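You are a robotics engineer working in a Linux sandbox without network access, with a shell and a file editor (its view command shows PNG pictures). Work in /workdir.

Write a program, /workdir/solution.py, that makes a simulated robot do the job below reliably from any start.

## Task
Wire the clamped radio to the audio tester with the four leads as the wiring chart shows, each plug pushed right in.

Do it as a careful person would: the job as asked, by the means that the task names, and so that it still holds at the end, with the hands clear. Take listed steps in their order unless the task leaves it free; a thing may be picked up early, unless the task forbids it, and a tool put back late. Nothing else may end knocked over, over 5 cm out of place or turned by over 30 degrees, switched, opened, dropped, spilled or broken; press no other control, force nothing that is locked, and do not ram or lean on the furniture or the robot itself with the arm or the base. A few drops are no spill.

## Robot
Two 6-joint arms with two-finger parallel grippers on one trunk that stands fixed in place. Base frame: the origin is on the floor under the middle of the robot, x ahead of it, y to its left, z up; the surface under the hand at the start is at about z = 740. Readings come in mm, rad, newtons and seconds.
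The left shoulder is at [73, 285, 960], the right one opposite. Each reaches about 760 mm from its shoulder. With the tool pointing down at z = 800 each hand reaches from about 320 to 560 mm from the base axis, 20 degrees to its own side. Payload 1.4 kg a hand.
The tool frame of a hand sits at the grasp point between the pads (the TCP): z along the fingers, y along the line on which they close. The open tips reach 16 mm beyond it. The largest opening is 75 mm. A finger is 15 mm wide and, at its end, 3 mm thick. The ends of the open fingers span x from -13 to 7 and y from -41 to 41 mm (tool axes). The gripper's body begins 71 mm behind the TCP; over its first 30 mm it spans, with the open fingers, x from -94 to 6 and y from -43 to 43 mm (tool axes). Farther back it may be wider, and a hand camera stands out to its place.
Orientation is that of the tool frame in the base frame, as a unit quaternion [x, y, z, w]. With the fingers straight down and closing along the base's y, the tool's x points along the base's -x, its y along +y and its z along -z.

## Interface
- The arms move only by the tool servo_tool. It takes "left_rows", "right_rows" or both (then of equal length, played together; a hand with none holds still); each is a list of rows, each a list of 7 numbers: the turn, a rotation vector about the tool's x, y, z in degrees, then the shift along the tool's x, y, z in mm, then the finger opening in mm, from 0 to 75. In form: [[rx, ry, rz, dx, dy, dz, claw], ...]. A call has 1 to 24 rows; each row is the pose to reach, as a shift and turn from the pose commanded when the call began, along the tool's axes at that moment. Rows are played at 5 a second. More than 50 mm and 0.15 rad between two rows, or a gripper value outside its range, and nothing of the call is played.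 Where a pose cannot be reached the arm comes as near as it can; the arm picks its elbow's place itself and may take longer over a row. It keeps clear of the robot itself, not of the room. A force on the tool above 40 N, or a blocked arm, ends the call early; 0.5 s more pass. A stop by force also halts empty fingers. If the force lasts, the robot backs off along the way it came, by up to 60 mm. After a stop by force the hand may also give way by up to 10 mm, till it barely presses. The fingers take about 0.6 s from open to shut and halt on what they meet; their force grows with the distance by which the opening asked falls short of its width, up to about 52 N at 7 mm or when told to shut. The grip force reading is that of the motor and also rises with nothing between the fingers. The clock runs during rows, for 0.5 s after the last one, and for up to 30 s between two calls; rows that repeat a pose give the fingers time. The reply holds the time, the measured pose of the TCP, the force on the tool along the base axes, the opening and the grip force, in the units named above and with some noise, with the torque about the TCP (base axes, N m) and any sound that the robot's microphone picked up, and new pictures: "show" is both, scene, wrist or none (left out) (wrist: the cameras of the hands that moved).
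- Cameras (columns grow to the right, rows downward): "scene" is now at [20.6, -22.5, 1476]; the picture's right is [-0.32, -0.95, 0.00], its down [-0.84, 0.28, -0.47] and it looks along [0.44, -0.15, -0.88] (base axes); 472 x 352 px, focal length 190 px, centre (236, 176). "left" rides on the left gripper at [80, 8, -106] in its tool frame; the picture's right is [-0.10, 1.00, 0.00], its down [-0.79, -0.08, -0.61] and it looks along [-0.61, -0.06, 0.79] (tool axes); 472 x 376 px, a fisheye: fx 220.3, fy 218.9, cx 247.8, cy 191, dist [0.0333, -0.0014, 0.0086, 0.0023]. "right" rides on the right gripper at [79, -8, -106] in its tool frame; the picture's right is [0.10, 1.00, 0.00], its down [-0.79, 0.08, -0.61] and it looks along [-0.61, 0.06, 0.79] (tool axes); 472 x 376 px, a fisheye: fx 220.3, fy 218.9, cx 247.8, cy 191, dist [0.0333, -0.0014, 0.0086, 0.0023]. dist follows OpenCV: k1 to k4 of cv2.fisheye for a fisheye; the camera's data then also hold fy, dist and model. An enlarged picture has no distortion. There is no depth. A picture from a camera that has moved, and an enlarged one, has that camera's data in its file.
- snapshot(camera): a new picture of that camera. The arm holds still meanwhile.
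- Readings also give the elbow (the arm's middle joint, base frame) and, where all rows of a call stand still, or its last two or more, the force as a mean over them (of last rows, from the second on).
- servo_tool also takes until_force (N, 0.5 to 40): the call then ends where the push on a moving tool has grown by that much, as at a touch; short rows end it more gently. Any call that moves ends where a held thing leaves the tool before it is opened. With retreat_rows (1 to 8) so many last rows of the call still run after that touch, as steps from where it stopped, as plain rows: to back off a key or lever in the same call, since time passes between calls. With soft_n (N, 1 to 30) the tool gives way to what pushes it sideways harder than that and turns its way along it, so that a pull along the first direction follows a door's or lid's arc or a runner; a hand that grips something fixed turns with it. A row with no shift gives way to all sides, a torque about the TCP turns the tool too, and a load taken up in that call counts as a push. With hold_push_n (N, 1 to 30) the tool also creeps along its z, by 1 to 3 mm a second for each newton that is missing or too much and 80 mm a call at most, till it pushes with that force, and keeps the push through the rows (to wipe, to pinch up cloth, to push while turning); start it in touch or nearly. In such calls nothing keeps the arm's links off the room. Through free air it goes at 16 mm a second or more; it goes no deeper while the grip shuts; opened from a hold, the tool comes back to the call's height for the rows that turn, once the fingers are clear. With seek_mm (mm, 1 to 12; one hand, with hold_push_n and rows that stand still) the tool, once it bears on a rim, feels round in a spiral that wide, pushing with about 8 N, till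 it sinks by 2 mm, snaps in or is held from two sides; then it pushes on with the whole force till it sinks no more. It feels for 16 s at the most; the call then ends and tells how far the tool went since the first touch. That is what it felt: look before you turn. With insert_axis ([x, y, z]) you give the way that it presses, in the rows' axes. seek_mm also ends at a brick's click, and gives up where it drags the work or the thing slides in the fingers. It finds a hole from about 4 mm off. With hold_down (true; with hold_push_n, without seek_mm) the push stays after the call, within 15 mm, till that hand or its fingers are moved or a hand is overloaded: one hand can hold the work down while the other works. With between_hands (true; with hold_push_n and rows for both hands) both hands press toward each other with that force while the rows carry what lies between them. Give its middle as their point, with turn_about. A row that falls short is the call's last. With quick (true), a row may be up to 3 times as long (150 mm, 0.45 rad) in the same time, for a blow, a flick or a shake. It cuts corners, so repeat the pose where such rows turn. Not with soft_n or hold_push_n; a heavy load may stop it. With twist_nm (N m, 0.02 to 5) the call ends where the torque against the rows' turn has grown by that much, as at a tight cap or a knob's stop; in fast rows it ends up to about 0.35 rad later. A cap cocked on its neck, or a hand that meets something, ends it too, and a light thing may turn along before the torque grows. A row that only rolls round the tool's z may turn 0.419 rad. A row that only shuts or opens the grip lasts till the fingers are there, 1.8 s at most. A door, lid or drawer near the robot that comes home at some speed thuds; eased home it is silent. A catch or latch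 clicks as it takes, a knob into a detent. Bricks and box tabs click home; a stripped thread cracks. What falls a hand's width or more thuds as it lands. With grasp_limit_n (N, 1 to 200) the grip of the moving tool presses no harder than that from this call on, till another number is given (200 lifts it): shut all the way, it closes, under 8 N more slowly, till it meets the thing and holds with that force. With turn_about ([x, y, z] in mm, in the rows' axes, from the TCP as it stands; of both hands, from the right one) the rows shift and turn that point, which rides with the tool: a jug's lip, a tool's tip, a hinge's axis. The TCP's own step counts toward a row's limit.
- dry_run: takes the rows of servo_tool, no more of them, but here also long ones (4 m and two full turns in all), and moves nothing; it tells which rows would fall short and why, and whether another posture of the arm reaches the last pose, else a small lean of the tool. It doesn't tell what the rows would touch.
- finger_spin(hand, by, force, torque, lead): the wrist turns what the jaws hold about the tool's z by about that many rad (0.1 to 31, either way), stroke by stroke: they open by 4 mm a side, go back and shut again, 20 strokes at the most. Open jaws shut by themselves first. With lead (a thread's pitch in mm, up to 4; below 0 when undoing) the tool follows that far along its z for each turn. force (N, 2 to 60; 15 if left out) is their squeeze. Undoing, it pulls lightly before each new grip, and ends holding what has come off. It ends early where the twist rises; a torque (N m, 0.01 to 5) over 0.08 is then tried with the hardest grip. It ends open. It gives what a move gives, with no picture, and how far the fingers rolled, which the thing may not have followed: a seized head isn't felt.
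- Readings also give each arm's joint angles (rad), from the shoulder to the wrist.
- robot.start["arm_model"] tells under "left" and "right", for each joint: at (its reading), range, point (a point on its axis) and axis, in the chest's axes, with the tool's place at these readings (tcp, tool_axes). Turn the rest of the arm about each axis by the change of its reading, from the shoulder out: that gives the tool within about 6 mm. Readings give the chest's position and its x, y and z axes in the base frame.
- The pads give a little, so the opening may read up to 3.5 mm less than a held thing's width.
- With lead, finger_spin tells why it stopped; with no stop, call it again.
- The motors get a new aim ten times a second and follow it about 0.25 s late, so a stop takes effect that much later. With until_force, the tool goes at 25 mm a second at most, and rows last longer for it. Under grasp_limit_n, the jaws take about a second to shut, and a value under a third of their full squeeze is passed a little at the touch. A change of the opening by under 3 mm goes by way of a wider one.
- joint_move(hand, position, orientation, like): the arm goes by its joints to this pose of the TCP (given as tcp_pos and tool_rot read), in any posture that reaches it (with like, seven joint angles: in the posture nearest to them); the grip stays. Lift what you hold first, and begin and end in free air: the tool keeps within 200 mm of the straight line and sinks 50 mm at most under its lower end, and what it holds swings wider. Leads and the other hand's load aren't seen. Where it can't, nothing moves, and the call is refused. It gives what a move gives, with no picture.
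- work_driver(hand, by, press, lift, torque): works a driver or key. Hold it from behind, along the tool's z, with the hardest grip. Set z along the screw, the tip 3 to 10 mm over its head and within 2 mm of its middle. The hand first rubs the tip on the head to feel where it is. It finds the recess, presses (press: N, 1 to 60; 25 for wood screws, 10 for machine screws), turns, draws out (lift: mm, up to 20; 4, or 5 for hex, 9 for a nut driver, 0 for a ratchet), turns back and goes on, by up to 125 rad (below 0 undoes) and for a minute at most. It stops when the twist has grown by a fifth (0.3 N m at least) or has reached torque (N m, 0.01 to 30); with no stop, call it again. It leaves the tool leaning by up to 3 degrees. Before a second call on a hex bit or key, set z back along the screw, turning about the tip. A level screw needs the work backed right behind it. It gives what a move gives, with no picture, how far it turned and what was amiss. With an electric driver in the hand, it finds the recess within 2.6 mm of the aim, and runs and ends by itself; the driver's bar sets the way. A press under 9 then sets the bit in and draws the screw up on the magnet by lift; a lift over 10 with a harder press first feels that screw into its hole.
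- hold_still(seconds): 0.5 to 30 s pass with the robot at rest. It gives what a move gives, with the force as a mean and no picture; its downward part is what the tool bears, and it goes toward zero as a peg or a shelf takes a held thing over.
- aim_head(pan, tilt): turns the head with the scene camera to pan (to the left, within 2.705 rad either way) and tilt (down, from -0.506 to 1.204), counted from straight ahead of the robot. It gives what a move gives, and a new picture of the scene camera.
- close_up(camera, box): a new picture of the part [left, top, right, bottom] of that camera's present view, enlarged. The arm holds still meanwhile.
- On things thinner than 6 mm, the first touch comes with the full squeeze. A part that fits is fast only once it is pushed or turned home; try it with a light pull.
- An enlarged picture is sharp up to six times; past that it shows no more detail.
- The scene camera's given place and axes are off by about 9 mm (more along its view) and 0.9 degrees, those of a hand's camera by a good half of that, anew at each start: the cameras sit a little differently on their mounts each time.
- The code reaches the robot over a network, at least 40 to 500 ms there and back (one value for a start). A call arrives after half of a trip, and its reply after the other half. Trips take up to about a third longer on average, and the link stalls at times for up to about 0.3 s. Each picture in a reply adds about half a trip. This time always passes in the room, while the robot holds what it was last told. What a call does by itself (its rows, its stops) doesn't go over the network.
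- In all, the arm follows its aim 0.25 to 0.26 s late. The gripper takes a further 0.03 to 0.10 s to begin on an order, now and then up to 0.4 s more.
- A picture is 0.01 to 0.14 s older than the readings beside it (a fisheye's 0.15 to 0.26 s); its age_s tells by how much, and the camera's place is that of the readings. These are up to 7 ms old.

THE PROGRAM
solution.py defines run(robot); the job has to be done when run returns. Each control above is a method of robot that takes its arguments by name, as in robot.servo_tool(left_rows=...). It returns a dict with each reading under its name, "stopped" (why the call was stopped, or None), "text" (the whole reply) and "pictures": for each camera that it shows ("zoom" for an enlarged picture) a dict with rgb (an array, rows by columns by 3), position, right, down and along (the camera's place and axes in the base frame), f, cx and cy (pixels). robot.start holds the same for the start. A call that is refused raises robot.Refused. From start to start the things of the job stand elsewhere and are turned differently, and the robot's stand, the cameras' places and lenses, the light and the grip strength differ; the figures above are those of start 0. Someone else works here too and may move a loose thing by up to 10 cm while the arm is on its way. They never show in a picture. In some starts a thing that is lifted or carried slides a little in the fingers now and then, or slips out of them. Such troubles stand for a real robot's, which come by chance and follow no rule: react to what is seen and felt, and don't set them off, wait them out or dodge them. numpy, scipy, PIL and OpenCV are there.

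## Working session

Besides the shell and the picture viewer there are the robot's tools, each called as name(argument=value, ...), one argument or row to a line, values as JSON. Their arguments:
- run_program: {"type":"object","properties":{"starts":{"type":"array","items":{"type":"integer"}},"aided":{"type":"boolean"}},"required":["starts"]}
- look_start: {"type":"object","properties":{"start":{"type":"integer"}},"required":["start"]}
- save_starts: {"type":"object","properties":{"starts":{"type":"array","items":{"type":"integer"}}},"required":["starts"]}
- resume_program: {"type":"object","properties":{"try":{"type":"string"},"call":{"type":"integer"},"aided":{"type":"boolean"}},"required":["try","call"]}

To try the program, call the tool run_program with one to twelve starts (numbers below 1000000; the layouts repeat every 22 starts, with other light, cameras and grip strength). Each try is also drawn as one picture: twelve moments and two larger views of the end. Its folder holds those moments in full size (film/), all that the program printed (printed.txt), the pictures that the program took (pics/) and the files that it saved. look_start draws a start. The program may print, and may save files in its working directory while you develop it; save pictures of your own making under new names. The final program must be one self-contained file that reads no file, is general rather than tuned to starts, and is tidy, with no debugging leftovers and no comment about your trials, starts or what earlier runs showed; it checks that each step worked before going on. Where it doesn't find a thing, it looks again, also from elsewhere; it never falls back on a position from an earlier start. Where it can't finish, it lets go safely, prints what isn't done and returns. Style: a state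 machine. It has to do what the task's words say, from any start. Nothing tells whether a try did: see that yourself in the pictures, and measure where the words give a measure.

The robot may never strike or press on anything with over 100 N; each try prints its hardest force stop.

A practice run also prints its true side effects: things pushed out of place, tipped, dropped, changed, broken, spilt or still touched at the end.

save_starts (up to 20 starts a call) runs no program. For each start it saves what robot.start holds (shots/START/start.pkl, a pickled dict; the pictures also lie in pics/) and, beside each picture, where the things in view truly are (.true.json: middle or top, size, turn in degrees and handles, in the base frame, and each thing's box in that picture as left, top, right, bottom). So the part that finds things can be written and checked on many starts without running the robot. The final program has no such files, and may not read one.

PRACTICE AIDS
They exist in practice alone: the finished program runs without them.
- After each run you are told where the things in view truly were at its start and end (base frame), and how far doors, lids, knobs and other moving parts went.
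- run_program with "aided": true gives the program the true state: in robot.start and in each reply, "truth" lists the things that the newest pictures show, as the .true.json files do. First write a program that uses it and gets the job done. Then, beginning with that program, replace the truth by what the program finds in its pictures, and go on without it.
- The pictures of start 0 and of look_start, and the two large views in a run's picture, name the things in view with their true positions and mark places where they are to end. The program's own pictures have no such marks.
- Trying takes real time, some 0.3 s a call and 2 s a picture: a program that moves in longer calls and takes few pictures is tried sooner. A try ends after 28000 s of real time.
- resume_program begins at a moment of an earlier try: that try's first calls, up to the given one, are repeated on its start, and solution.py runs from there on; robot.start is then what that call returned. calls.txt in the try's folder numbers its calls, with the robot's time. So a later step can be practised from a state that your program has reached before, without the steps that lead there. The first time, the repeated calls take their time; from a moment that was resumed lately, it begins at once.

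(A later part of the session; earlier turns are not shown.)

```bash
            if not self.sight():
                raise Interrupted("the panel was lost from view")
        return State.ENTER

    def enter(self):
        """Sets the pin into the hole with a light push, and backs off if it lands beside it."""
        arm, self.snaps = self.job.arm, self.job.arm.snaps
        before = arm.aim
        aim = arm.corrected(self.tool_at(4, 0.4 * self.miss[1:] + [0, 0.2]))
        arm.play(through(before, aim, stride=3) + through(aim, self.pushing(aim, 3.5), stride=10))
        if self.sight() and self.miss[0] > 2 and norm(self.miss[1:]) < 2.5 or arm.snaps > self.snaps:
            return State.PUSH
        self.entries += 1
        arm.go(aim, shifted(before, -16 * self.seen[:3, 0]), stride=15)
        if self.entries > 7:
            raise Interrupted("the pin does not find the hole")
        self.measure_grip()
        if not self.sight():
            raise Interrupted("the panel was lost from view")
        return State.LINE_UP

    def push(self):
        """Pushes the plug home in one swell of force, harder each time, till it snaps in."""
        arm, length = self.job.arm, PIN_LENGTH[self.job.colour]
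        for force in (18, 24, 30):
            if arm.snaps > self.snaps:
                break
            home = self.tool_at(length)
            swell = [self.pushing(home, share * force) for share in (0.25, 0.5, 0.75, 1, 1, 1, 0.5, 0)]
            arm.play(through(arm.aim, *swell[:4], stride=25) + swell[4:6] + through(*swell[5:], stride=45))
            self.sight()
        if arm.snaps == self.snaps:
            arm.go(self.tool_at(-25), stride=10)
            raise Interrupted("the plug does not snap in")
        self.place.seated.add((self.job.colour, self.job.unit))
        self.failures[self.job.colour] = 0
        return State.RELEASE

    def release(self):
        arm = self.job.arm
        arm.go(arm.tool)
        self.grip = None
        arm.grip(OPEN)
        arm.go(arm.aim @ pose([0, 0, -35]), stride=12)
        return State.CHOOSE

    def recover(self):
        """Lays down what is still held, and counts the failure against its lead."""
        if self.job is None:
            return State.FINISH
        arm = self.job.arm
        self.failures[self.job.colour] += 1
        if self.grip is not None and arm.gap > 10:
            plug = arm.tool @ self.grip
            arm.aim, x = arm.tool, min(plug[0, 3], self.place.face_x - 90) if plug[0, 3] < self.place.face_x else plug[0, 3]
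            try:
                self.lay_down(arm, level_pose([x, plug[1, 3], PLUG_Z], heading(plug)))
            finally:
                self.grip = None
        self.grip = None
        arm.grip(OPEN)
        return State.CHOOSE

    def finish(self):
        """Takes the hands away and tells what is not done."""
        for colour, name in product(COLOURS, UNITS):
            if self.place is None or (colour, name) not in self.place.seated:
                print(f"Not done: the {colour} lead is not in the {name}.")
        for arm in self.arms:
            if arm.opening < OPEN:
                arm.grip(OPEN)
            self.park(arm)
        return State.DONE


def run(robot):
    Wiring(robot).run()
EOF
python3 - <<'EOF'
p='/workdir/dev/parts/00_head.py'; s=open(p).read()
s=s.replace("from itertools import combinations, product","from itertools import combinations, islice, product")
s+='''
OPEN, PINCH_OPEN = 27.0, 40.0               # the fingers' opening around a plug and around a cable
HOVER = 60.0                                # above a lying plug, for the first look at it
CARRY_Z, TRAVEL_Z = BENCH_Z + 80, BENCH_Z + 135
'''
open(p,'w').write(s)
p='/workdir/dev/parts/30_scene.py'; s=open(p).read()
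s=s.replace('''    def grid(self, z):''','''    def moved(self, offset):
        return Bench(self.front + offset[0], self.back + offset[0], self.right + offset[1], self.left + offset[1])

    def part(self, near, far, first, last):
        """The corners of a part of the mat: mm from its front edge, and shares of its width from the left."""
        return corners([self.front + near, self.front + far], np.interp([first, last], [0, 1], [self.left, self.right]), [BENCH_Z])

    def grid(self, z):''')
open(p,'w').write(s)
EOF
cat > dev/hook.py <<'EOF'
# ================= development hooks =================
import os, pickle, time, traceback, sys
np.set_printoptions(precision=1, suppress=True, linewidth=220)
DBG = {'n': 0, 't': 0.0, 'truth': None, 'state': '', 'W': None, 'reply': None, 'pic': None}
os.makedirs('dbg', exist_ok=True)
LOG = open('log.txt', 'w', buffering=1)
def log(*a): print(f"{DBG['t']:6.1f}", *a, file=LOG)
def _six(T): return np.r_[T[:3, 3], np.degrees(turn_of(T[:3, :3]))]
def _dots(im, px, col, r=0.9):
    for u in np.asarray(px).reshape(-1, 2):
        if np.abs(u).max() < 5000: cv2.circle(im, tuple(int(x) for x in np.round(u * 16)), int(r * 16), col, -1, cv2.LINE_AA, 4)
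def _save(tag, im, text='', **data):
    DBG['n'] += 1; name = f"dbg/{DBG['n']:03d}_{tag}"
    im = im.copy(); cv2.putText(im, f"{DBG['n']} {tag} {text}", (3, 13), 0, 0.42, (0, 255, 255), 1, cv2.LINE_AA)
    cv2.imwrite(name + '.jpg', im[:, :, ::-1], [cv2.IMWRITE_JPEG_QUALITY, 88])
    if data: pickle.dump(data, open(name + '.pkl', 'wb'))
    return DBG['n']
def _vd(v): return {k: x for k, x in v.__dict__.items() if k != 'image'}
def _wrap(cls, name, after):
    f = getattr(cls, name)
    def g(self, *a, **k):
        r = f(self, *a, **k)
        try: after(self, r, *a, **k)
        except Exception: log('HOOK', traceback.format_exc())
        return r
    setattr(cls, name, g)
def _true(colour, p):
    ts = [t for t in DBG['truth'] or [] if t['name'] == colour + ' plug']
    if not ts: return ''
    t = min(ts, key=lambda t: norm(np.array(t['centre']) - p)); return f"true {t['centre']} {t['yaw'] + 90} {t['tilt']}"
def _plug(tag):
    def after(self, T, guess, *a):
        im = self.view.rgb.copy(); job = DBG['W'].job; X = getattr(self, 'last', T)
        if X is not None:
            _dots(im, self.view.project(place(X, plug_outline(X, self.view.origin)[0][::2])), (255, 0, 255) if T is not None else (255, 0, 0))
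            _dots(im, self.view.project(place(X, [[15 + PIN_LENGTH[job.colour], 0, 0]])), (0, 255, 255), 2)
        n = _save(tag, im, f'{self.quality[0]:.2f} {self.quality[1]:.2f}', view=_vd(self.view), guess=guess, T=T, tool=job.arm.tool, colour=job.colour, gap=job.arm.gap, args=a)
        if X is not None:
            rel = _six(inv(job.arm.tool @ inv(job.hold)) @ X)
            log(f'  [{n}] {tag} {"" if T is not None else "NONE"} q {self.quality[0]:.2f} {self.quality[1]:.2f} at {X[:3, 3]} {np.degrees(heading(X)):.0f} rel {rel}', _true(job.colour, X[:3, 3]))
    return after
_wrap(PlugFinder, 'fit', lambda self, r, *a: setattr(self, 'last', r[0]))
_wrap(PlugFinder, 'on_bench', _plug('bench')); _wrap(PlugFinder, 'in_hand', _plug('hand'))
def _learn(self, T, view, hidden):
    im = view.rgb.copy(); im[hidden > 0] //= 2
    if T is not None: _dots(im, view.project(place(T, np.r_[self.rim, SOCKETS])), (255, 0, 255))
    n = _save('learn', im, view=_vd(view), hidden=hidden, pose=self.pose, name=self.name, T=T)
    log(f'  [{n}] learn', self.name, getattr(self, 'quality', None), None if T is None else _six(T), 'guess', _six(self.pose))
_wrap(Panel, 'learn', _learn)
_wrap(Panel, 'track', lambda self, T, view, hidden, guess, reach: DBG.update(track=(self, T, view, hidden, guess, reach)))
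def _sight(self, ok, *a):
    P, T, view, hidden, guess, reach = DBG['track']; im = view.rgb.copy(); arm = self.job.arm; X = arm.tool @ self.grip
    cv2.drawContours(im, cv2.findContours(hidden, cv2.RETR_LIST, cv2.CHAIN_APPROX_NONE)[0], -1, (0, 120, 255), 1)
    if T is not None: _dots(im, view.project(place(T, P.rim)), (255, 0, 255)); _dots(im, view.project(place(T, SOCKETS)), (255, 128, 0), 1.6)
    _dots(im, view.project(place(X, plug_outline(X, view.origin)[0][::2])), (0, 255, 0))
    _dots(im, view.project(place(X, [[15 + PIN_LENGTH[self.job.colour], 0, 0]])), (0, 255, 255), 1.6)
    n = _save('sight', im, f"{DBG['state']} {self.miss if T is not None else 'NONE'}", view=_vd(view), hidden=hidden, guess=guess, reach=reach, name=P.name, T=T, tool=arm.tool, grip=self.grip, colour=self.job.colour, gap=arm.gap)
    if T is None: log(f'  [{n}] sight NONE', getattr(P, 'quality', None))
    else: log(f'  [{n}] miss', self.miss, 'tilt', _six(inv(T) @ X)[3:], 'q', [int(x) for x in P.quality], 'F', DBG['reply'].get(arm.side + '_force'), _true(self.job.colour, X[:3, 3]))
_wrap(Wiring, 'sight', _sight)
def _choose(self, job):
    L = self.layout; b = L.bench; im = L.rgb.copy(); im[~L.seen] = im[~L.seen] * 0.6
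    for c in COLOURS:
        for sc, T in self.loose[c]:
            a, e = b.cells(place(T, [[0, 0, 0], [30, 0, 0]])).astype(int); cv2.arrowedLine(im, tuple(map(int, a)), tuple(map(int, e)), (255, 0, 255), 1)
            cv2.putText(im, f'{sc:.2f}', (int(a[0]) - 10, int(a[1]) - 9), 0, 0.33, (0, 0, 255), 1)
    pt = lambda T: tuple(int(x) for x in b.cells(T[:3, 3])); text = 'None'
    if isinstance(job, Job):
        cv2.circle(im, pt(job.plug), 16, (0, 255, 255), 1); z = job.hold[:3, 2]
        if job.spot is not None: cv2.circle(im, pt(job.spot), 8, (0, 0, 255), 1)
        text = f'{job.colour} {job.arm.side} -> {job.unit} cost {job.cost:.1f} lean {np.degrees(np.arcsin(z[0])):.0f} roll {np.degrees(np.arctan2(z[1], -z[2])):.0f}'
        extra = f'at {job.plug[:2, 3]} {np.degrees(heading(job.plug)):.0f} ' + _true(job.colour, job.plug[:3, 3])
    elif job:
        cv2.arrowedLine(im, pt(job.pinch), pt(job.end), (0, 255, 255), 1); text = f'tug {job.colour} {job.arm.side}'; extra = f'{job.pinch[:2, 3]} -> {job.end[:2, 3]}'
    else: extra = ''
    n = _save('layout', im, text, layout=dict(rgb=L.rgb, seen=L.seen, bench=(b.front, b.back, b.right, b.left)), panels={k: p.pose for k, p in self.place.panels.items()}, seated=set(self.place.seated), sockets=self.place.sockets, failures=dict(self.failures))
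    log(f'[{n}] JOB', text, extra)
_wrap(Planner, 'choose', _choose)
_camera_offset = camera_offset
def camera_offset(view, tool, gap):
    r = _camera_offset(view, tool, gap); n = _save('tips', view.rgb, view=_vd(view), tool=tool, gap=gap); log(f'  [{n}] offset', r); return r
for _s in State:
    if _s is not State.DONE:
        def _mk(name, f):
            def g(self):
                DBG['state'] = name
                if name not in ('choose', 'line_up', 'carry', 'grasp'): log(name.upper())
                try: return f(self)
                except Exception as e: log('!!', name, type(e).__name__, str(e)[:160]); raise
            return g
        setattr(Wiring, _s.name.lower(), _mk(_s.name.lower(), getattr(Wiring, _s.name.lower())))
class _Robot:
    def __init__(self, robot): self._r = robot; self.start = robot.start; self.Refused = robot.Refused; self.calls = self.pics = 0
    def __getattr__(self, name):
        def call(**k):
            r = getattr(self._r, name)(**k); self.calls += 1; self.pics += len(r.get('pictures') or ())
            DBG['t'] = r.get('t', DBG['t']); DBG['reply'] = r
            if r.get('truth') is not None and r.get('pictures'): DBG['truth'] = r['truth']
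            if r.get('heard'): log('  heard', r['heard'])
            if r.get('stopped'): log('  stopped', r['stopped'][:110])
            x = [l for l in r.get('text', '').split('\n') if 'short' in l or 'reach' in l or 'clear' in l]
            if x: log('  note', x[0][:160])
            return r
        return call
def run(robot):
    R = _Robot(robot); W = DBG['W'] = Wiring(R); t0 = time.time(); c0 = time.process_time()
    try: W.run()
    except Exception: log(traceback.format_exc()); raise
    finally:
        if W.place: pickle.dump({k: p.__dict__ for k, p in W.place.panels.items()}, open('dbg/panels.pkl', 'wb'))
        log('END seated', len(W.place.seated) if W.place else None, 'rounds', W.rounds, 'calls', R.calls, 'pics', R.pics, f'real {time.time() - t0:.0f} cpu {time.process_time() - c0:.0f}')
EOF
bash dev/build.sh dev/hook.py; python3 -c "import ast;ast.parse(open('solution.py').read())"; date
```

```text
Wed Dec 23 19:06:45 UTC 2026
```

run_program(
  starts=[1],
  aided=true,
)

```text
start 1: the program crashed; ended at 25 s after 12 calls; force stops 0; side effects: none; picture: runs/016_start1/film.png
truly, at the start (base frame, mm): black lead middle [288.0, 316.0, 736.0]; black plug middle [457.0, 263.0, 747.0], turned -117.0 degrees; black plug middle [430.0, 210.0, 747.0], turned -117.0 degrees; red lead middle [314.0, -145.0, 743.0]; red plug middle [280.0, 108.0, 747.0], turned 8.0 degrees; red plug middle [348.0, -397.0, 747.0], turned -172.0 degrees; yellow lead middle [342.0, -91.0, 743.0]; yellow plug middle [327.0, 125.0, 747.0], turned 2.0 degrees; yellow plug middle [349.0, -307.0, 747.0], turned 176.0 degrees; white lead middle [405.0, -38.0, 743.0]; white plug middle [402.0, 134.0, 747.0], turned 1.0 degrees; white plug middle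 [407.0, -210.0, 747.0], turned -179.0 degrees
truly, at the end (base frame, mm): black lead middle [288.0, 316.0, 736.0]; black plug middle [457.0, 263.0, 747.0], turned -117.0 degrees; black plug middle [430.0, 210.0, 747.0], turned -117.0 degrees; red lead middle [314.0, -145.0, 743.0]; red plug middle [280.0, 108.0, 747.0], turned 8.0 degrees; red plug middle [348.0, -397.0, 747.0], turned -172.0 degrees; yellow lead middle [342.0, -91.0, 743.0]; yellow plug middle [327.0, 125.0, 747.0], turned 2.0 degrees; yellow plug middle [349.0, -307.0, 747.0], turned 176.0 degrees; white lead middle [405.0, -38.0, 743.0]; white plug middle [402.0, 134.0, 747.0], turned 1.0 degrees; white plug middle [407.0, -210.0, 747.0], turned -179.0 degrees; wiring chart middle [746.0, -132.0, 913.0], turned -106.0 degrees
Traceback (most recent call last):
  File "solution.py", line 1569, in run
    try: W.run()
         ~~~~~^^
  File "solution.py", line 1121, in run
    state = getattr(self, state.name.lower())()
  File "solution.py", line 1550, in g
    try: return f(self)
                ~^^^^^^
  File "solution.py", line 1243, in learn
    self.calibrate(arm)
    ~~~~~~~~~~~~~~^^^^^
  File "solution.py", line 1235, in calibrate
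    view = arm.look(place(arm.tool, corners([7], [-45, 45], [-15, 35])))
  File "solution.py", line 868, in look
    self._read(reply)
    ~~~~~~~~~~^^^^^^^
  File "solution.py", line 773, in _read
    self.tool = pose(reply[f"{side}_tcp_pos"], Rotation.from_quat(reply[f"{side}_tool_rot"]).as_matrix())
                     ~~~~~^^^^^^^^^^^^^^^^^^^
KeyError: 'right_tcp_pos'
```

```bash
cd /workdir && wc -l dev/parts/*.py && cat dev/build.sh && cat dev/parts/00_head.py dev/parts/10_geometry.py dev/parts/20_view.py
```

```text
   41 dev/parts/00_head.py
   81 dev/parts/10_geometry.py
  160 dev/parts/20_view.py
  163 dev/parts/30_scene.py
   74 dev/parts/35_chart.py
  108 dev/parts/40_plug.py
  104 dev/parts/45_panel.py
  141 dev/parts/50_arm.py
  193 dev/parts/60_plan.py
  378 dev/parts/70_machine.py
 1443 total
#!/bin/bash
cd /workdir; python3 - "$@" <<'PY'
import glob,sys
src='\n'.join(open(f).read().rstrip('\n')+'\n\n' for f in sorted(glob.glob('dev/parts/*.py'))).rstrip('\n')+'\n'
open('dev/sol.py','w').write(src)
for f in sys.argv[1:]: src+='\n\n'+open(f).read()
open('solution.py','w').write(src)
PY
"""Wire the clamped radio to the audio tester as the wiring chart shows.

Lengths are in mm and angles in rad. A pose is a 4 x 4 matrix in the base frame. A plug's frame sits in the
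middle of its body with x along the pin; a panel's frame sits in the middle of its row of sockets with x into
the unit.
"""
from dataclasses import dataclass
from enum import Enum, auto
from itertools import combinations, islice, product

import cv2
import numpy as np
from numpy.linalg import inv, norm
from scipy.optimize import linear_sum_assignment
from scipy.spatial.transform import Rotation

BENCH_Z = 740.0
MAT_RGB = (112.0, 150.0, 112.0)
COLOURS = ("red", "yellow", "white", "black")
UNITS = ("radio", "tester")

PLUG_HALF = np.array([15.0, 7.5, 7.5])
PLUG_ROUNDING = 2.5
PLUG_Z = BENCH_Z + PLUG_HALF[2]
PIN_LENGTH = {"red": 10.0, "yellow": 14.0, "white": 14.0, "black": 30.0}
PIN_RADIUS = {"red": 2.75, "yellow": 1.75, "white": 1.75, "black": 3.15}

SOCKETS = np.array([[0.0, y, 0.0] for y in (63, 21, -21, -63)])
SOCKET_Z = BENCH_Z + 46.0
LABEL_Z = 14.3
FACE = {"radio": (88.4, -27.5, 21.7), "tester": (93.8, -44.6, 21.7)}        # half width, foot, top
HOUSING = {"radio": ((-4, -101, -46), (175, 101, 27)), "tester": ((0, -95, -46), (141, 95, 23))}

FINGER = np.array([[7, 0, 16], [-3, 0, 16], [7, 3, 16], [-3, 3, 16],            # y counts from the pad outward
                   [7, 7, -5], [7, 0, -5], [-23, 0, -5], [-23, 5, -5],
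                   [7, 0, -55], [7, 25, -55], [-70, 2, -55], [-70, 25, -55]], float)
FINGER_TIP = np.array([6.5, 1.5, 15.5])

OPEN, PINCH_OPEN = 27.0, 40.0               # the fingers' opening around a plug and around a cable
HOVER = 60.0                                # above a lying plug, for the first look at it
CARRY_Z, TRAVEL_Z = BENCH_Z + 80, BENCH_Z + 135
# ---------------------------------------------------------------- geometry

def unit(v):
    v = np.asarray(v, float)
    return v / (norm(v, axis=-1, keepdims=True) + 1e-12)


def turn(vector):
    return cv2.Rodrigues(np.asarray(vector, float))[0]


def turn_of(matrix):
    return Rotation.from_matrix(matrix).as_rotvec()


def pose(position=(0, 0, 0), rotation=None):
    T = np.eye(4)
    T[:3, 3] = position
    if rotation is not None:
        T[:3, :3] = rotation
    return T


def level_pose(position, yaw):
    return pose(position, turn([0, 0, yaw]))


def heading(T):
    return float(np.arctan2(T[1, 0], T[0, 0]))


def wrap(angle):
    return (angle + np.pi) % (2 * np.pi) - np.pi


def place(T, points):
    return np.asarray(points, float) @ T[:3, :3].T + T[:3, 3]


def nudged(T, step):
    """T shifted by step[:3] and turned by step[3:], in its own axes."""
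    return T @ pose(step[:3], turn(step[3:6]))


def shifted(T, offset):
    return pose(offset) @ T


def apart(A, B):
    """Distance and angle between two poses."""
    return norm(A[:3, 3] - B[:3, 3]), norm(turn_of(A[:3, :3].T @ B[:3, :3]))


def corners(xs, ys, zs):
    return np.array(list(product(xs, ys, zs)), float)


def cuboid(T, low, high):
    return place(T, corners(*zip(low, high)))


def lattice(low, high, step=12.0):
    return corners(*[np.linspace(a, b, int((b - a) / step) + 2) for a, b in zip(low, high)])


def straight(A, B, stride=40.0):
    """Poses along the straight way from A to B, without A."""
    spin, way = turn_of(B[:3, :3] @ A[:3, :3].T), B[:3, 3] - A[:3, 3]
    n = int(max(1, np.ceil(norm(way) / stride), np.ceil(norm(spin) / 0.11)))
    return [pose(A[:3, 3] + way * k / n, turn(spin * k / n) @ A[:3, :3]) for k in range(1, n + 1)]


def through(*poses, stride=40.0):
    return [T for A, B in zip(poses, poses[1:]) for T in straight(A, B, stride)]


def box_gap(points, low, high):
    """Signed distance of points from an axis-parallel box."""
    d = np.maximum(np.asarray(low) - points, points - np.asarray(high))
    return norm(np.maximum(d, 0), axis=-1) + np.minimum(d.max(-1), 0)

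# ---------------------------------------------------------------- pictures

class View:
    """A picture with its camera; `offset` corrects the camera's given place."""

    def __init__(self, picture, offset=(0, 0, 0)):
        self.rgb = np.ascontiguousarray(picture["rgb"])
        self.origin = np.asarray(picture["position"], float) + offset
        self.axes = np.array([picture["right"], picture["down"], picture["along"]], float)
        self.focal = np.array([picture["f"], picture.get("fy", picture["f"])], float)
        self.centre = np.array([picture["cx"], picture["cy"]], float) - 0.5
        self.dist = picture["dist"] if picture.get("model") == "fisheye" else None
        self.size = np.array(self.rgb.shape[1::-1])
        self.image = cv2.GaussianBlur(self.rgb.astype(np.float32), (0, 0), 0.7)

    def _stretch(self, angle):
        return 1 + sum(k * angle ** (2 * n + 2) for n, k in enumerate(self.dist))

    def project(self, points):
        c = (np.asarray(points, float) - self.origin) @ self.axes.T
        if self.dist is None:
            return self.centre + self.focal * c[..., :2] / np.maximum(c[..., 2:], 1e-3)
        r = norm(c[..., :2], axis=-1, keepdims=True) + 1e-9
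        angle = np.arctan2(r, c[..., 2:])
        return self.centre + self.focal * c[..., :2] / r * angle * self._stretch(angle)

    def ray(self, pixels):
        xy = (np.asarray(pixels, float) - self.centre) / self.focal
        z = np.ones_like(xy[..., :1])
        if self.dist is not None:
            r = angle = norm(xy, axis=-1, keepdims=True) + 1e-9
            for _ in range(8):
                angle = r / self._stretch(angle)
            xy, z = xy / r * np.sin(angle), np.cos(angle)
        return unit(np.concatenate([xy, z], -1) @ self.axes)

    def on_level(self, pixels, z):
        ray = self.ray(pixels)
        return self.origin + ray * (z - self.origin[2]) / ray[..., 2:]

    def sees(self, points, border=0):
        pixels = self.project(points)
        return ((pixels >= border) & (pixels <= self.size - 1 - border)).all(-1)

    def frame(self, points):
        """The box of pixels around these points, for an enlarged picture."""
        pixels = self.project(points)
        low = np.clip(pixels.min(0), 0, self.size - 24)
        return [int(v) for v in (*low, *np.clip(pixels.max(0) + 1, low + 24, self.size))]

    def cover(self, *bodies, margin=0):
        """A mask of the pixels that convex bodies, given by their corners, cover."""
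        mask = np.zeros(self.rgb.shape[:2], np.uint8)
        for body in bodies:
            cv2.fillConvexPoly(mask, cv2.convexHull(np.clip(self.project(body), -9e3, 9e3).round().astype(np.int32)), 1)
        return cv2.dilate(mask, disc(margin))

    def colours(self, points):
        """The picture's colours at a grid of points in space."""
        return pick(self.rgb, self.project(points), cv2.INTER_CUBIC)


def pick(image, pixels, how=cv2.INTER_LINEAR):
    grid = np.asarray(pixels, np.float32).reshape(-1, pixels.shape[-2], 2)
    values = cv2.remap(image, grid[..., 0], grid[..., 1], how, borderMode=cv2.BORDER_REPLICATE)
    return values.reshape(pixels.shape[:-1] + image.shape[2:])


def ramp(value, low, high):
    return np.clip((value - low) / (high - low), 0, 1)


def disc(radius):
    return cv2.getStructuringElement(cv2.MORPH_ELLIPSE, (2 * int(radius) + 1,) * 2)


def greenish(rgb):
    r, g, b = np.moveaxis(rgb.astype(np.float32), -1, 0)
    return (g > 1.1 * r) & (g > 1.1 * b) & (g > 40)


def mat_colour(rgb):
    green = greenish(rgb)
    return np.median(rgb[green], 0) if green.sum() > 200 else np.array(MAT_RGB)


def colour_maps(rgb, mat):
    """How much each pixel looks like each lead, and like the mat, whose colour sets the white balance."""
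    log = np.log((rgb.astype(np.float32) + 4) / (mat + 4).astype(np.float32))
    light = log[..., 1]
    red = log[..., 0] - light + np.log(MAT_RGB[0] / MAT_RGB[1])
    blue = log[..., 2] - light + np.log(MAT_RGB[2] / MAT_RGB[1])
    grey = ramp(red, -0.2, -0.1) * ramp(red, 0.35, 0.2) * ramp(blue, -0.3, -0.15) * ramp(blue, 0.45, 0.3)
    return {"red": ramp(red, 0.25, 0.6) * ramp(blue, -0.6, -0.35),
            "yellow": ramp(blue, -0.45, -0.8) * ramp(red, -0.15, 0) * ramp(red, 0.75, 0.5),
            "white": grey * ramp(light, -0.35, 0.0),
            "black": ramp(light, -0.5, -0.9) * ramp(red, -0.34, -0.2) * ramp(red, 0.4, 0.2) * ramp(blue, -0.6, -0.35),
            "mat": ramp(red, -0.1, -0.2) * ramp(blue, -0.1, -0.2)}


def ink(rgb, width):
    """How much darker than their surroundings marks up to `width` pixels wide are."""
    grey = cv2.GaussianBlur(rgb.astype(np.float32).mean(2), (0, 0), 0.8)
    paper = cv2.morphologyEx(grey, cv2.MORPH_CLOSE, np.ones((width, width), np.uint8))
    return 1 - (grey + 4) / (cv2.blur(paper, (5, 5)) + 4)


def outline_misfit(view, T, points, outward, reach, hidden=None, inner=None):
    """Finds a model's outline within `reach` mm of where the pose T puts it.

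    Gives a function that tells the misfit (mm) of each point found at a pose, and which points were found.
    `hidden` masks pixels out; in the picture `inner`, the model is brighter than what surrounds it."""
    there = place(T, points)
    scale = view.focal[0] / norm(there - view.origin, axis=1)
    pixels = view.project(there)
    normal = unit(view.project(there + outward @ T[:3, :3].T) - pixels)
    along = unit(view.project(there + np.cross(outward @ T[:3, :3].T, there - view.origin) * 1e-3) - pixels)
    across = along[:, ::-1] * [1, -1]
    across *= np.sign((across * normal).sum(1, keepdims=True))
    width = max(2.0, reach * scale.mean())
    steps = np.arange(-width - 1.5, width + 1.6, 0.5)
    line = pixels[:, None] + steps[:, None] * across[:, None]
    profile = sum(pick(view.image, line + side * along[:, None]) for side in (-2, 0, 2)) / 3
    rise = norm(profile[:, 4:] - profile[:, :-4], axis=2) / (profile[:, 2:-2].mean(2) + 40) ** 0.5
    if inner is not None:
        fall = pick(inner, line)
        rise *= ramp(fall[:, :-4] - fall[:, 4:], 0, 0.03)
    steps = steps[2:-2]
    best = np.argmax((rise * np.exp(-0.5 * (steps / width) ** 2))[:, 1:-1], 1) + 1
    before, top, after = (rise[np.arange(len(best)), best + k] for k in (-1, 0, 1))
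    step = steps[best] + 0.5 * np.clip(0.5 * (before - after) / np.minimum(before - 2 * top + after, -1e-6), -1, 1)
    good = (top > 0.6) & (top >= np.maximum(before, after)) & view.sees(there, 4)
    if hidden is not None:
        good &= pick(hidden, line).max(1) == 0
    found, across = (pixels + step[:, None] * across)[good], (across / scale[:, None])[good]
    return lambda X: ((view.project(place(X, points[good])) - found) * across).sum(1), good


def point_misfit(view, points, pixels):
    """A function that tells, for a pose, how far (mm) a model's points appear from these pixels."""
    def misfit(X):
        there = place(X, points)
        return ((view.project(there) - pixels) / view.focal * norm(there - view.origin, axis=1)[:, None]).ravel()
    return misfit


def settle(T, misfits, prior, spread):
    """The pose near T that fits best, heeding outliers little.

    `misfits` pairs each misfit function with its noise; `spread` (mm, rad) ties the pose to `prior`."""
    def errors(X):
        D = inv(prior) @ X
        return np.concatenate([np.r_[D[:3, 3], turn_of(D[:3, :3])] / spread] + [f(X) / noise for f, noise in misfits])

    for _ in range(6):
        error = errors(T)
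        weight = np.r_[np.ones(6), 1 / np.sqrt(1 + error[6:] ** 2)]
        slope = np.array([errors(nudged(T, step)) - error for step in np.eye(6) * 1e-4]).T / 1e-4
        T = nudged(T, -np.linalg.lstsq(slope * weight[:, None], error * weight, rcond=None)[0])
    return T
```

```bash
cd /workdir && cat dev/parts/50_arm.py dev/parts/60_plan.py
```

```text
# ---------------------------------------------------------------- arms

class Interrupted(Exception):
    """A move ended early, or has no way."""


class Arm:
    """One arm. Its joints are soft, so the pose that it aims at and the pose that it reads are kept apart."""
    JOINTS = [0, 1, 3, 4, 5, 6]
    STIFFNESS = np.array([80e3, 80e3, 80e3, 10e3, 10e3, 10e3])          # N mm per rad
    WORKING = np.array([0.3, 0.5, 1.5, 1.0, 1.57, 0.0])
    FOLDED = np.array([-0.5, -0.5, 2.2, 1.2, 1.57, 0.0])

    def __init__(self, robot, side):
        self.robot, self.side = robot, side
        model, chest = robot.start["arm_model"][side], np.array(robot.start["chest position"])
        self.zero, self.limits = np.array(model["at"])[self.JOINTS], np.array(model["range"])[self.JOINTS]
        self.pivots, self.axes = np.array(model["point"])[self.JOINTS] + chest, unit(model["axis"])[self.JOINTS]
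        self.zero_pose = pose(model["tcp"] + chest, Rotation.from_matrix(np.array(model["tool_axes"]).T).as_matrix())
        self._read(robot.start)
        self.aim, self.opening = self.tool, float(np.clip(self.gap, 0, 75))
        self.lens, self.lens_tool = View(robot.start["pictures"][side]), self.tool
        self.camera_offset = None
        self.rest = self.FOLDED.copy()
        self.snaps = 0

    def _read(self, reply):
        side = self.side
        self.tool = pose(reply[f"{side}_tcp_pos"], Rotation.from_quat(reply[f"{side}_tool_rot"]).as_matrix())
        self.joints = np.array(reply[f"{side}_joint angles"])[self.JOINTS]
        self.gap = reply[f"{side}_finger_gap"]

    def forward(self, joints):
        """The tool's pose at these joint angles, and its Jacobian."""
        T, pivots, axes = np.eye(4), [], []
        for pivot, axis, angle in zip(self.pivots, self.axes, joints - self.zero):
            pivots.append(place(T, pivot))
            axes.append(T[:3, :3] @ axis)
            rotation = turn(axis * angle)
            T = T @ pose(pivot - rotation @ pivot, rotation)
        T = T @ self.zero_pose
        return T, np.vstack([np.cross(axes, T[:3, 3] - np.array(pivots)).T, np.transpose(axes)])

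    def solve(self, T, margin=0.0):
        """Joint angles that reach T and keep `margin` from their limits and from a straight elbow, or None."""
        low, high = self.limits[:, 0] + margin, self.limits[:, 1] - margin
        low[2] = 0.3 + 3 * margin
        joints, weights = self.WORKING, np.array([1, 1, 1, 200, 200, 200])
        for _ in range(30):
            there, jacobian = self.forward(joints)
            error = weights * np.r_[T[:3, 3] - there[:3, 3], turn_of(T[:3, :3] @ there[:3, :3].T)]
            if norm(error) < 0.05:
                return joints
            jacobian = jacobian * weights[:, None]
            step = np.linalg.solve(jacobian.T @ jacobian + 4 * np.eye(6), jacobian.T @ error)
            joints = np.clip(joints + step * min(1, 0.5 / np.abs(step).max()), low, high)
        return None

    def reaches(self, *poses):
        return all(self.solve(T, 0.1) is not None for T in poses)

    def points(self, gap):
        """Points that fill the fingers, the gripper's body, the camera and the wrist, in the tool frame."""
        fingers = [lattice([np.interp(z, [-55, 16], [-70, -3]), 0, z], [7, np.interp(z, [-55, -5, 16], [25, 7, 3]), z])
                   for z in np.linspace(-66, 16, 9)]
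        finger = np.vstack(fingers) + [0, gap / 2, 0]
        camera = place(inv(self.lens_tool), self.lens.origin) + [5, 0, -6]
        return np.vstack([finger, finger * [1, -1, 1], lattice([-94, -43, -101], [6, 43, -71]),
                          lattice(camera - 22, camera + 22), lattice([-85, -48, -240], [5, 48, -101], 30)])

    def play(self, poses, opening=None, **options):
        """Aims at these poses in turn. Raises Interrupted at a stop that was not asked for."""
        self.opening = self.opening if opening is None else float(opening)
        for first in range(0, len(poses), 24):
            part = poses[first:first + 24]
            steps = [inv(self.aim) @ T for T in part]
            rows = [np.r_[np.degrees(turn_of(D[:3, :3])), D[:3, 3], self.opening].tolist() for D in steps]
            reply = self.robot.servo_tool(**{f"{self.side}_rows": rows}, **options)
            self._read(reply)
            self.snaps += "snap" in str(reply.get("heard"))
            self.aim = self.tool if reply["stopped"] else part[-1]
            if reply["stopped"] and "until_force" not in options:
                raise Interrupted(reply["stopped"])

    def go(self, *poses, opening=None, stride=30.0):
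        self.play(through(self.aim, *poses, stride=stride), opening)

    def grip(self, opening):
        self.play([self.aim] * 2, opening)

    def swing(self, joints, opening=None):
        """Goes to these joint angles by turning the joints evenly."""
        start = self.solve(self.aim)
        start = self.joints if start is None else start
        count = int(np.abs(joints - start).sum() / 0.12) + 2
        self.play(through(self.aim, *[self.forward(q)[0] for q in np.linspace(start, joints, count)[1:]], stride=45), opening)

    def travel(self, T, opening=None):
        """Goes to T in a straight line if the arm can follow one, else by its joints."""
        if all(self.solve(X) is not None for X in straight(self.aim, T)):
            self.go(T, opening=opening)
        elif self.solve(T) is not None:
            self.swing(self.solve(T), opening)
        else:
            raise Interrupted("out of reach")

    def corrected(self, T):
        """The aim that brings the tool to T, given how it trails its aim now."""
        return pose(self.aim[:3, 3] + T[:3, 3] - self.tool[:3, 3], T[:3, :3] @ self.tool[:3, :3].T @ self.aim[:3, :3])

    def pressing(self, T, point, force):
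        """The aim that bends the joints just so that the tool, held at T, bears on `point` with this force."""
        joints = self.solve(T)
        if joints is None:
            raise Interrupted("out of reach")
        torques = self.forward(joints)[1].T @ np.r_[force, np.cross(point - T[:3, 3], force)]
        return self.forward(np.clip(joints + torques / self.STIFFNESS, *self.limits.T))[0]

    def look(self, points):
        """An enlarged picture of these points from the hand's camera."""
        offset = np.zeros(3) if self.camera_offset is None else self.camera_offset
        box = self.lens.frame(place(self.lens_tool, place(inv(self.tool), points) - offset))
        reply = self.robot.close_up(camera=self.side, box=box)
        self._read(reply)
        return View(reply["pictures"]["zoom"], self.tool[:3, :3] @ offset)

    def fingers(self):
        return finger_bodies(self.tool, self.gap)


def leaning(lean, roll=0.0):
    """The tool's axes in a plug's frame: fingers down, tipped toward the pin by `lean` and rolled about it."""
    return turn([roll, 0, 0]) @ turn([0, -lean, 0]) @ np.diag([-1.0, 1.0, -1.0])


def holding(lean, roll=0.0):
    """The tool's pose in the frame of a plug that it grips: above cables on the mat, and short of the plug's front."""
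    axes = leaning(lean)
    heel, toe = axes @ FINGER[0], axes @ FINGER[1]
    ahead = min(4.0, 8.5 - 24.5 * np.tan(np.radians(43) - lean))
    return pose(rotation=turn([roll, 0, 0])) @ pose([ahead - toe[0], 0, 4.3 - PLUG_HALF[2] - heel[2]], axes)
# ---------------------------------------------------------------- what to do next

@dataclass
class Job:
    """Take the plug that lies at `plug` to a unit's socket, or, without a unit, lay it down at `spot`."""
    cost: float
    colour: str
    arm: Arm
    plug: np.ndarray
    hold: np.ndarray
    unit: str = None
    spot: np.ndarray = None


@dataclass
class Tug:
    """Pinch a cable with the tool at `pinch` and draw it to `end`, to bring its plug within reach."""
    cost: float
    colour: str
    arm: Arm
    pinch: np.ndarray
    end: np.ndarray


class Workplace:
    """The bench, the units and the plugs that sit in them."""

    def __init__(self, bench, panels):
        self.bench, self.panels = bench, panels
        self.sockets = {}
        self.seated = set()

    @property
    def face_x(self):
        return min(panel.pose[0, 3] for panel in self.panels.values())

    def in_socket(self, colour, name, short=0.0):
        """A plug's pose in its panel's frame when it is `short` of being right in."""
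        return pose(SOCKETS[self.sockets[name][colour]] - [PLUG_HALF[0] + short, 0, 0])

    def socket(self, colour, name, short=0.0):
        return self.panels[name].pose @ self.in_socket(colour, name, short)

    def solids(self):
        """What stands on the bench, as boxes (pose, low corner, high corner); the last one holds the chart."""
        return ([(panel.pose, *HOUSING[name]) for name, panel in self.panels.items()]
                + [(self.socket(*end), (-28, -8, -8), (15, 8, 8)) for end in sorted(self.seated)]
                + [(self.panels["radio"].pose, (180, -520, -46), (420, 95, 320))])

    def clearance(self, points):
        """How far points keep from the solids, from what stands beside the bench and from the robot's stand."""
        gaps = [box_gap(place(inv(T), points), low, high).min() for T, low, high in self.solids()]
        return min(*gaps, points[:, 1].min() - self.bench.right + 30, self.bench.left + 40 - points[:, 1].max(),
                   box_gap(points, (-500, -500, 0), (145, 500, 895)).min())


class Planner:
    """Chooses the next step from one layout."""
    HOLDS = sorted(((abs(lean - 33) / 25 + abs(roll) / 25, np.radians(lean), np.radians(roll))
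                    for lean in range(20, 46, 5) for roll in range(-21, 22, 7)))

    def __init__(self, place_, layout, arms, failures, phantoms):
        self.place, self.layout, self.arms, self.failures = place_, layout, arms, failures
        self.loose = {colour: [(score, T) for score, T in layout.plugs(colour) if not any(
            kind == colour and norm(T[:3, 3] - spot) < 12 for kind, spot in phantoms)] for colour in COLOURS}

    def choose(self):
        """The cheapest step that brings an open end nearer to its socket, or None."""
        steps = []
        for colour in COLOURS:
            names = [name for name in UNITS if (colour, name) not in self.place.seated]
            plugs = sorted((T for _, T in self.loose[colour][:len(names)]), key=lambda T: -T[1, 3])
            if len(plugs) == 1 < len(names):
                middle = np.mean([panel.pose[1, 3] for panel in self.place.panels.values()])
                names = names[::1 if plugs[0][1, 3] > middle else -1]
            for name, plug in zip(names, plugs + [None, None]):
                job = None if plug is None or self.failures[colour] % 3 == 2 else self.job(colour, name, plug)
                steps.append(job or (colour, plug, plugs))
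        jobs = [step for step in steps if isinstance(step, Job)]
        best = min(jobs, key=lambda job: job.cost, default=None)
        for step in steps:
            if not isinstance(step, Job) and (best is None or best.cost > 3 + self.urgency(*step[:2])):
                best = self.tug(*step) or best
        return best

    def urgency(self, colour, plug):
        """Least for plugs that later ones would shut in: those close in front of the units."""
        cost = 1.5 * self.failures[colour] + 3
        if plug is not None:
            ys = [panel.pose[1, 3] for panel in self.place.panels.values()]
            gap = box_gap(plug[:2, 3], (self.place.face_x, min(ys) - 90), (np.inf, max(ys) + 90))
            cost -= 3 * ramp(gap, 200, 20) * (plug[0, 3] < self.place.face_x) * (colour != "black")
        return cost + (colour == "black")

    def holds(self, arm, plug):
        """The ways in which an arm can grip a lying plug, with their costs, the plainest first."""
        points = arm.points(OPEN)
        for cost, lean, roll in self.HOLDS:
            tool = plug @ holding(lean, roll)
            clearance = min(self.place.clearance(place(tool, points)), 15)
            if clearance > 2 and arm.reaches(tool, shifted(tool, [0, 0, HOVER + 20])):
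                yield cost + (15 - clearance) / 8, lean, roll

    def inserts(self, arm, colour, name, lean):
        return arm.reaches(*(self.place.socket(colour, name, short) @ holding(lean) for short in (-8, 90)))

    def job(self, colour, name, plug):
        room = self.layout.room(colour)
        covered = ramp(self.layout.at(room, place(plug, corners([-12, -4, 4, 12], [0], [0]))).min(), 9, 4)
        base = self.urgency(colour, plug) + 3 * covered
        direct, relayed = [], []
        for arm in self.arms:
            for cost, lean, roll in islice(self.holds(arm, plug), 8):
                if self.inserts(arm, colour, name, lean):
                    cost += 0.3 * (arm.side == ("left", "right")[name == "radio"])
                    direct.append(Job(base + cost, colour, arm, plug, holding(lean, roll), unit=name))
                else:
                    relayed.append(Job(base + cost + 1, colour, arm, plug, holding(lean, roll), spot=lean))
        if direct:
            return min(direct, key=lambda job: job.cost)
        for job in sorted(relayed, key=lambda job: job.cost)[:1]:
            job.spot = self.relay_spot(colour, name, job.arm, job.spot, room)
            return None if job.spot is None else job
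        return None

    def unhandiness(self, T, room):
        """How badly a plug would lie at T for picking it up."""
        bench, x = self.place.bench, T[0, 3]
        return (2 * ramp(self.layout.at(room, place(T, corners([-20, 0, 20], [0], [0]))).min(), 40, 8)
                + 3 * ramp(self.place.clearance(T[None, :3, 3]), 75, 20) + 3 * ramp(x, 520, 700)
                + 3 * ramp(bench.inside(T[:3, 3]), 85, 10) + 3 * ramp(abs(heading(T)), 1.6, 2.3))

    def relay_spot(self, colour, name, giver, lean, room):
        """A free place on the mat where one arm can lay a plug for the other."""
        taker = next(arm for arm in self.arms if arm is not giver)
        toward = np.sign(taker.pivots[0, 1])
        spots = [level_pose([x, y, PLUG_Z], toward * yaw) for yaw in (0.7, 0.3)
                 for x in np.arange(self.place.bench.front + 70, self.place.face_x - 30, 20) for y in range(-200, 201, 20)]
        for spot in sorted(spots, key=lambda T: self.unhandiness(T, room) + abs(T[1, 3]) / 400 - 0.2 * abs(heading(T)))[:80]:
            tool = spot @ holding(lean)
            if self.place.clearance(place(tool, giver.points(OPEN))) > 12 and giver.reaches(tool) and all(
                    any(self.inserts(taker, colour, name, tip) for _, tip, _ in islice(self.holds(taker, near), 3))
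                    for near in (nudged(spot, [0, 20 * way, 0, 0, 0, 0.3 * way]) for way in (1, -1))):
                return spot
        return None

    def tug(self, colour, plug, plugs):
        """A pull at the cable of a plug that cannot be gripped where it lies, or that is out of sight."""
        if plug is None:
            known = [T[:3, 3] for T in plugs] + [self.place.socket(*end, 40)[:3, 3] for end in self.place.seated if end[0] == colour]
            points, along = self.layout.strand(colour, known[0] if known else self.place.socket(colour, "radio", 150)[:3, 3])
            if not len(points):
                return None
            end = points[along.argmax()]
        else:
            end = place(plug, [-10, 0, 0])
        points, along = self.layout.strand(colour, end)
        if not len(points):
            return None
        room = self.layout.room(colour)
        costs = np.abs(along - 85) / 150 + 2 * ramp(self.layout.at(room, points), 32, 10) + 9 * (along < 45) + 9 * (along > 330)
        tried = []
        for k in np.argsort(costs):
            if costs[k] > 8 or any(norm(points[k] - point) < 15 for point in tried):
                continue
            tried.append(points[k])
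            near = points[norm(points - points[k], axis=1) < 14]
            way = np.linalg.svd(near - near.mean(0), full_matrices=False)[2][0]
            for arm, lean, sign in product(self.arms, (0.0, 0.25), (1, -1)):
                pinch = level_pose(near.mean(0), np.arctan2(*(sign * way[1::-1]))) @ pose([0, 0, 8.5], leaning(lean))
                if self.place.clearance(place(pinch, arm.points(PINCH_OPEN))) > 12 and arm.reaches(pinch, shifted(pinch, [0, 0, 90])):
                    pull = self.pull(arm, pinch, end, room)
                    if pull is not None:
                        return Tug(3 + self.urgency(colour, plug), colour, arm, pinch, shifted(pinch, pull))
        return None

    def pull(self, arm, pinch, end, room):
        """The shift of the pinched cable after which its trailing end lies best."""
        options = []
        for angle, length in product(np.radians(np.arange(0, 360, 20)), (90, 140, 200)):
            pull, hand, tail = length * np.array([np.cos(angle), np.sin(angle), 0]), pinch[:3, 3] * [1, 1, 0], end * [1, 1, 0]
            slack = norm(tail - hand)
            for _ in range(10):
                hand = hand + pull / 10
                tail = hand + unit(tail - hand) * min(slack, norm(tail - hand))
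            rest = level_pose(tail + [0, 0, PLUG_Z], np.arctan2(*(tail - hand)[1::-1]))
            if norm(tail[:2] - end[:2]) > 45 and self.place.bench.inside(hand) > 30:
                options.append((self.unhandiness(rest, room) + length / 300, tuple(pull)))
        for _, pull in sorted(options)[:20]:
            stops = [shifted(pinch, np.array(pull) * share) for share in (0.5, 1)]
            if arm.reaches(*stops) and all(self.place.clearance(place(T, arm.points(PINCH_OPEN))) > 12 for T in stops):
                return np.array(pull)
        return None
```

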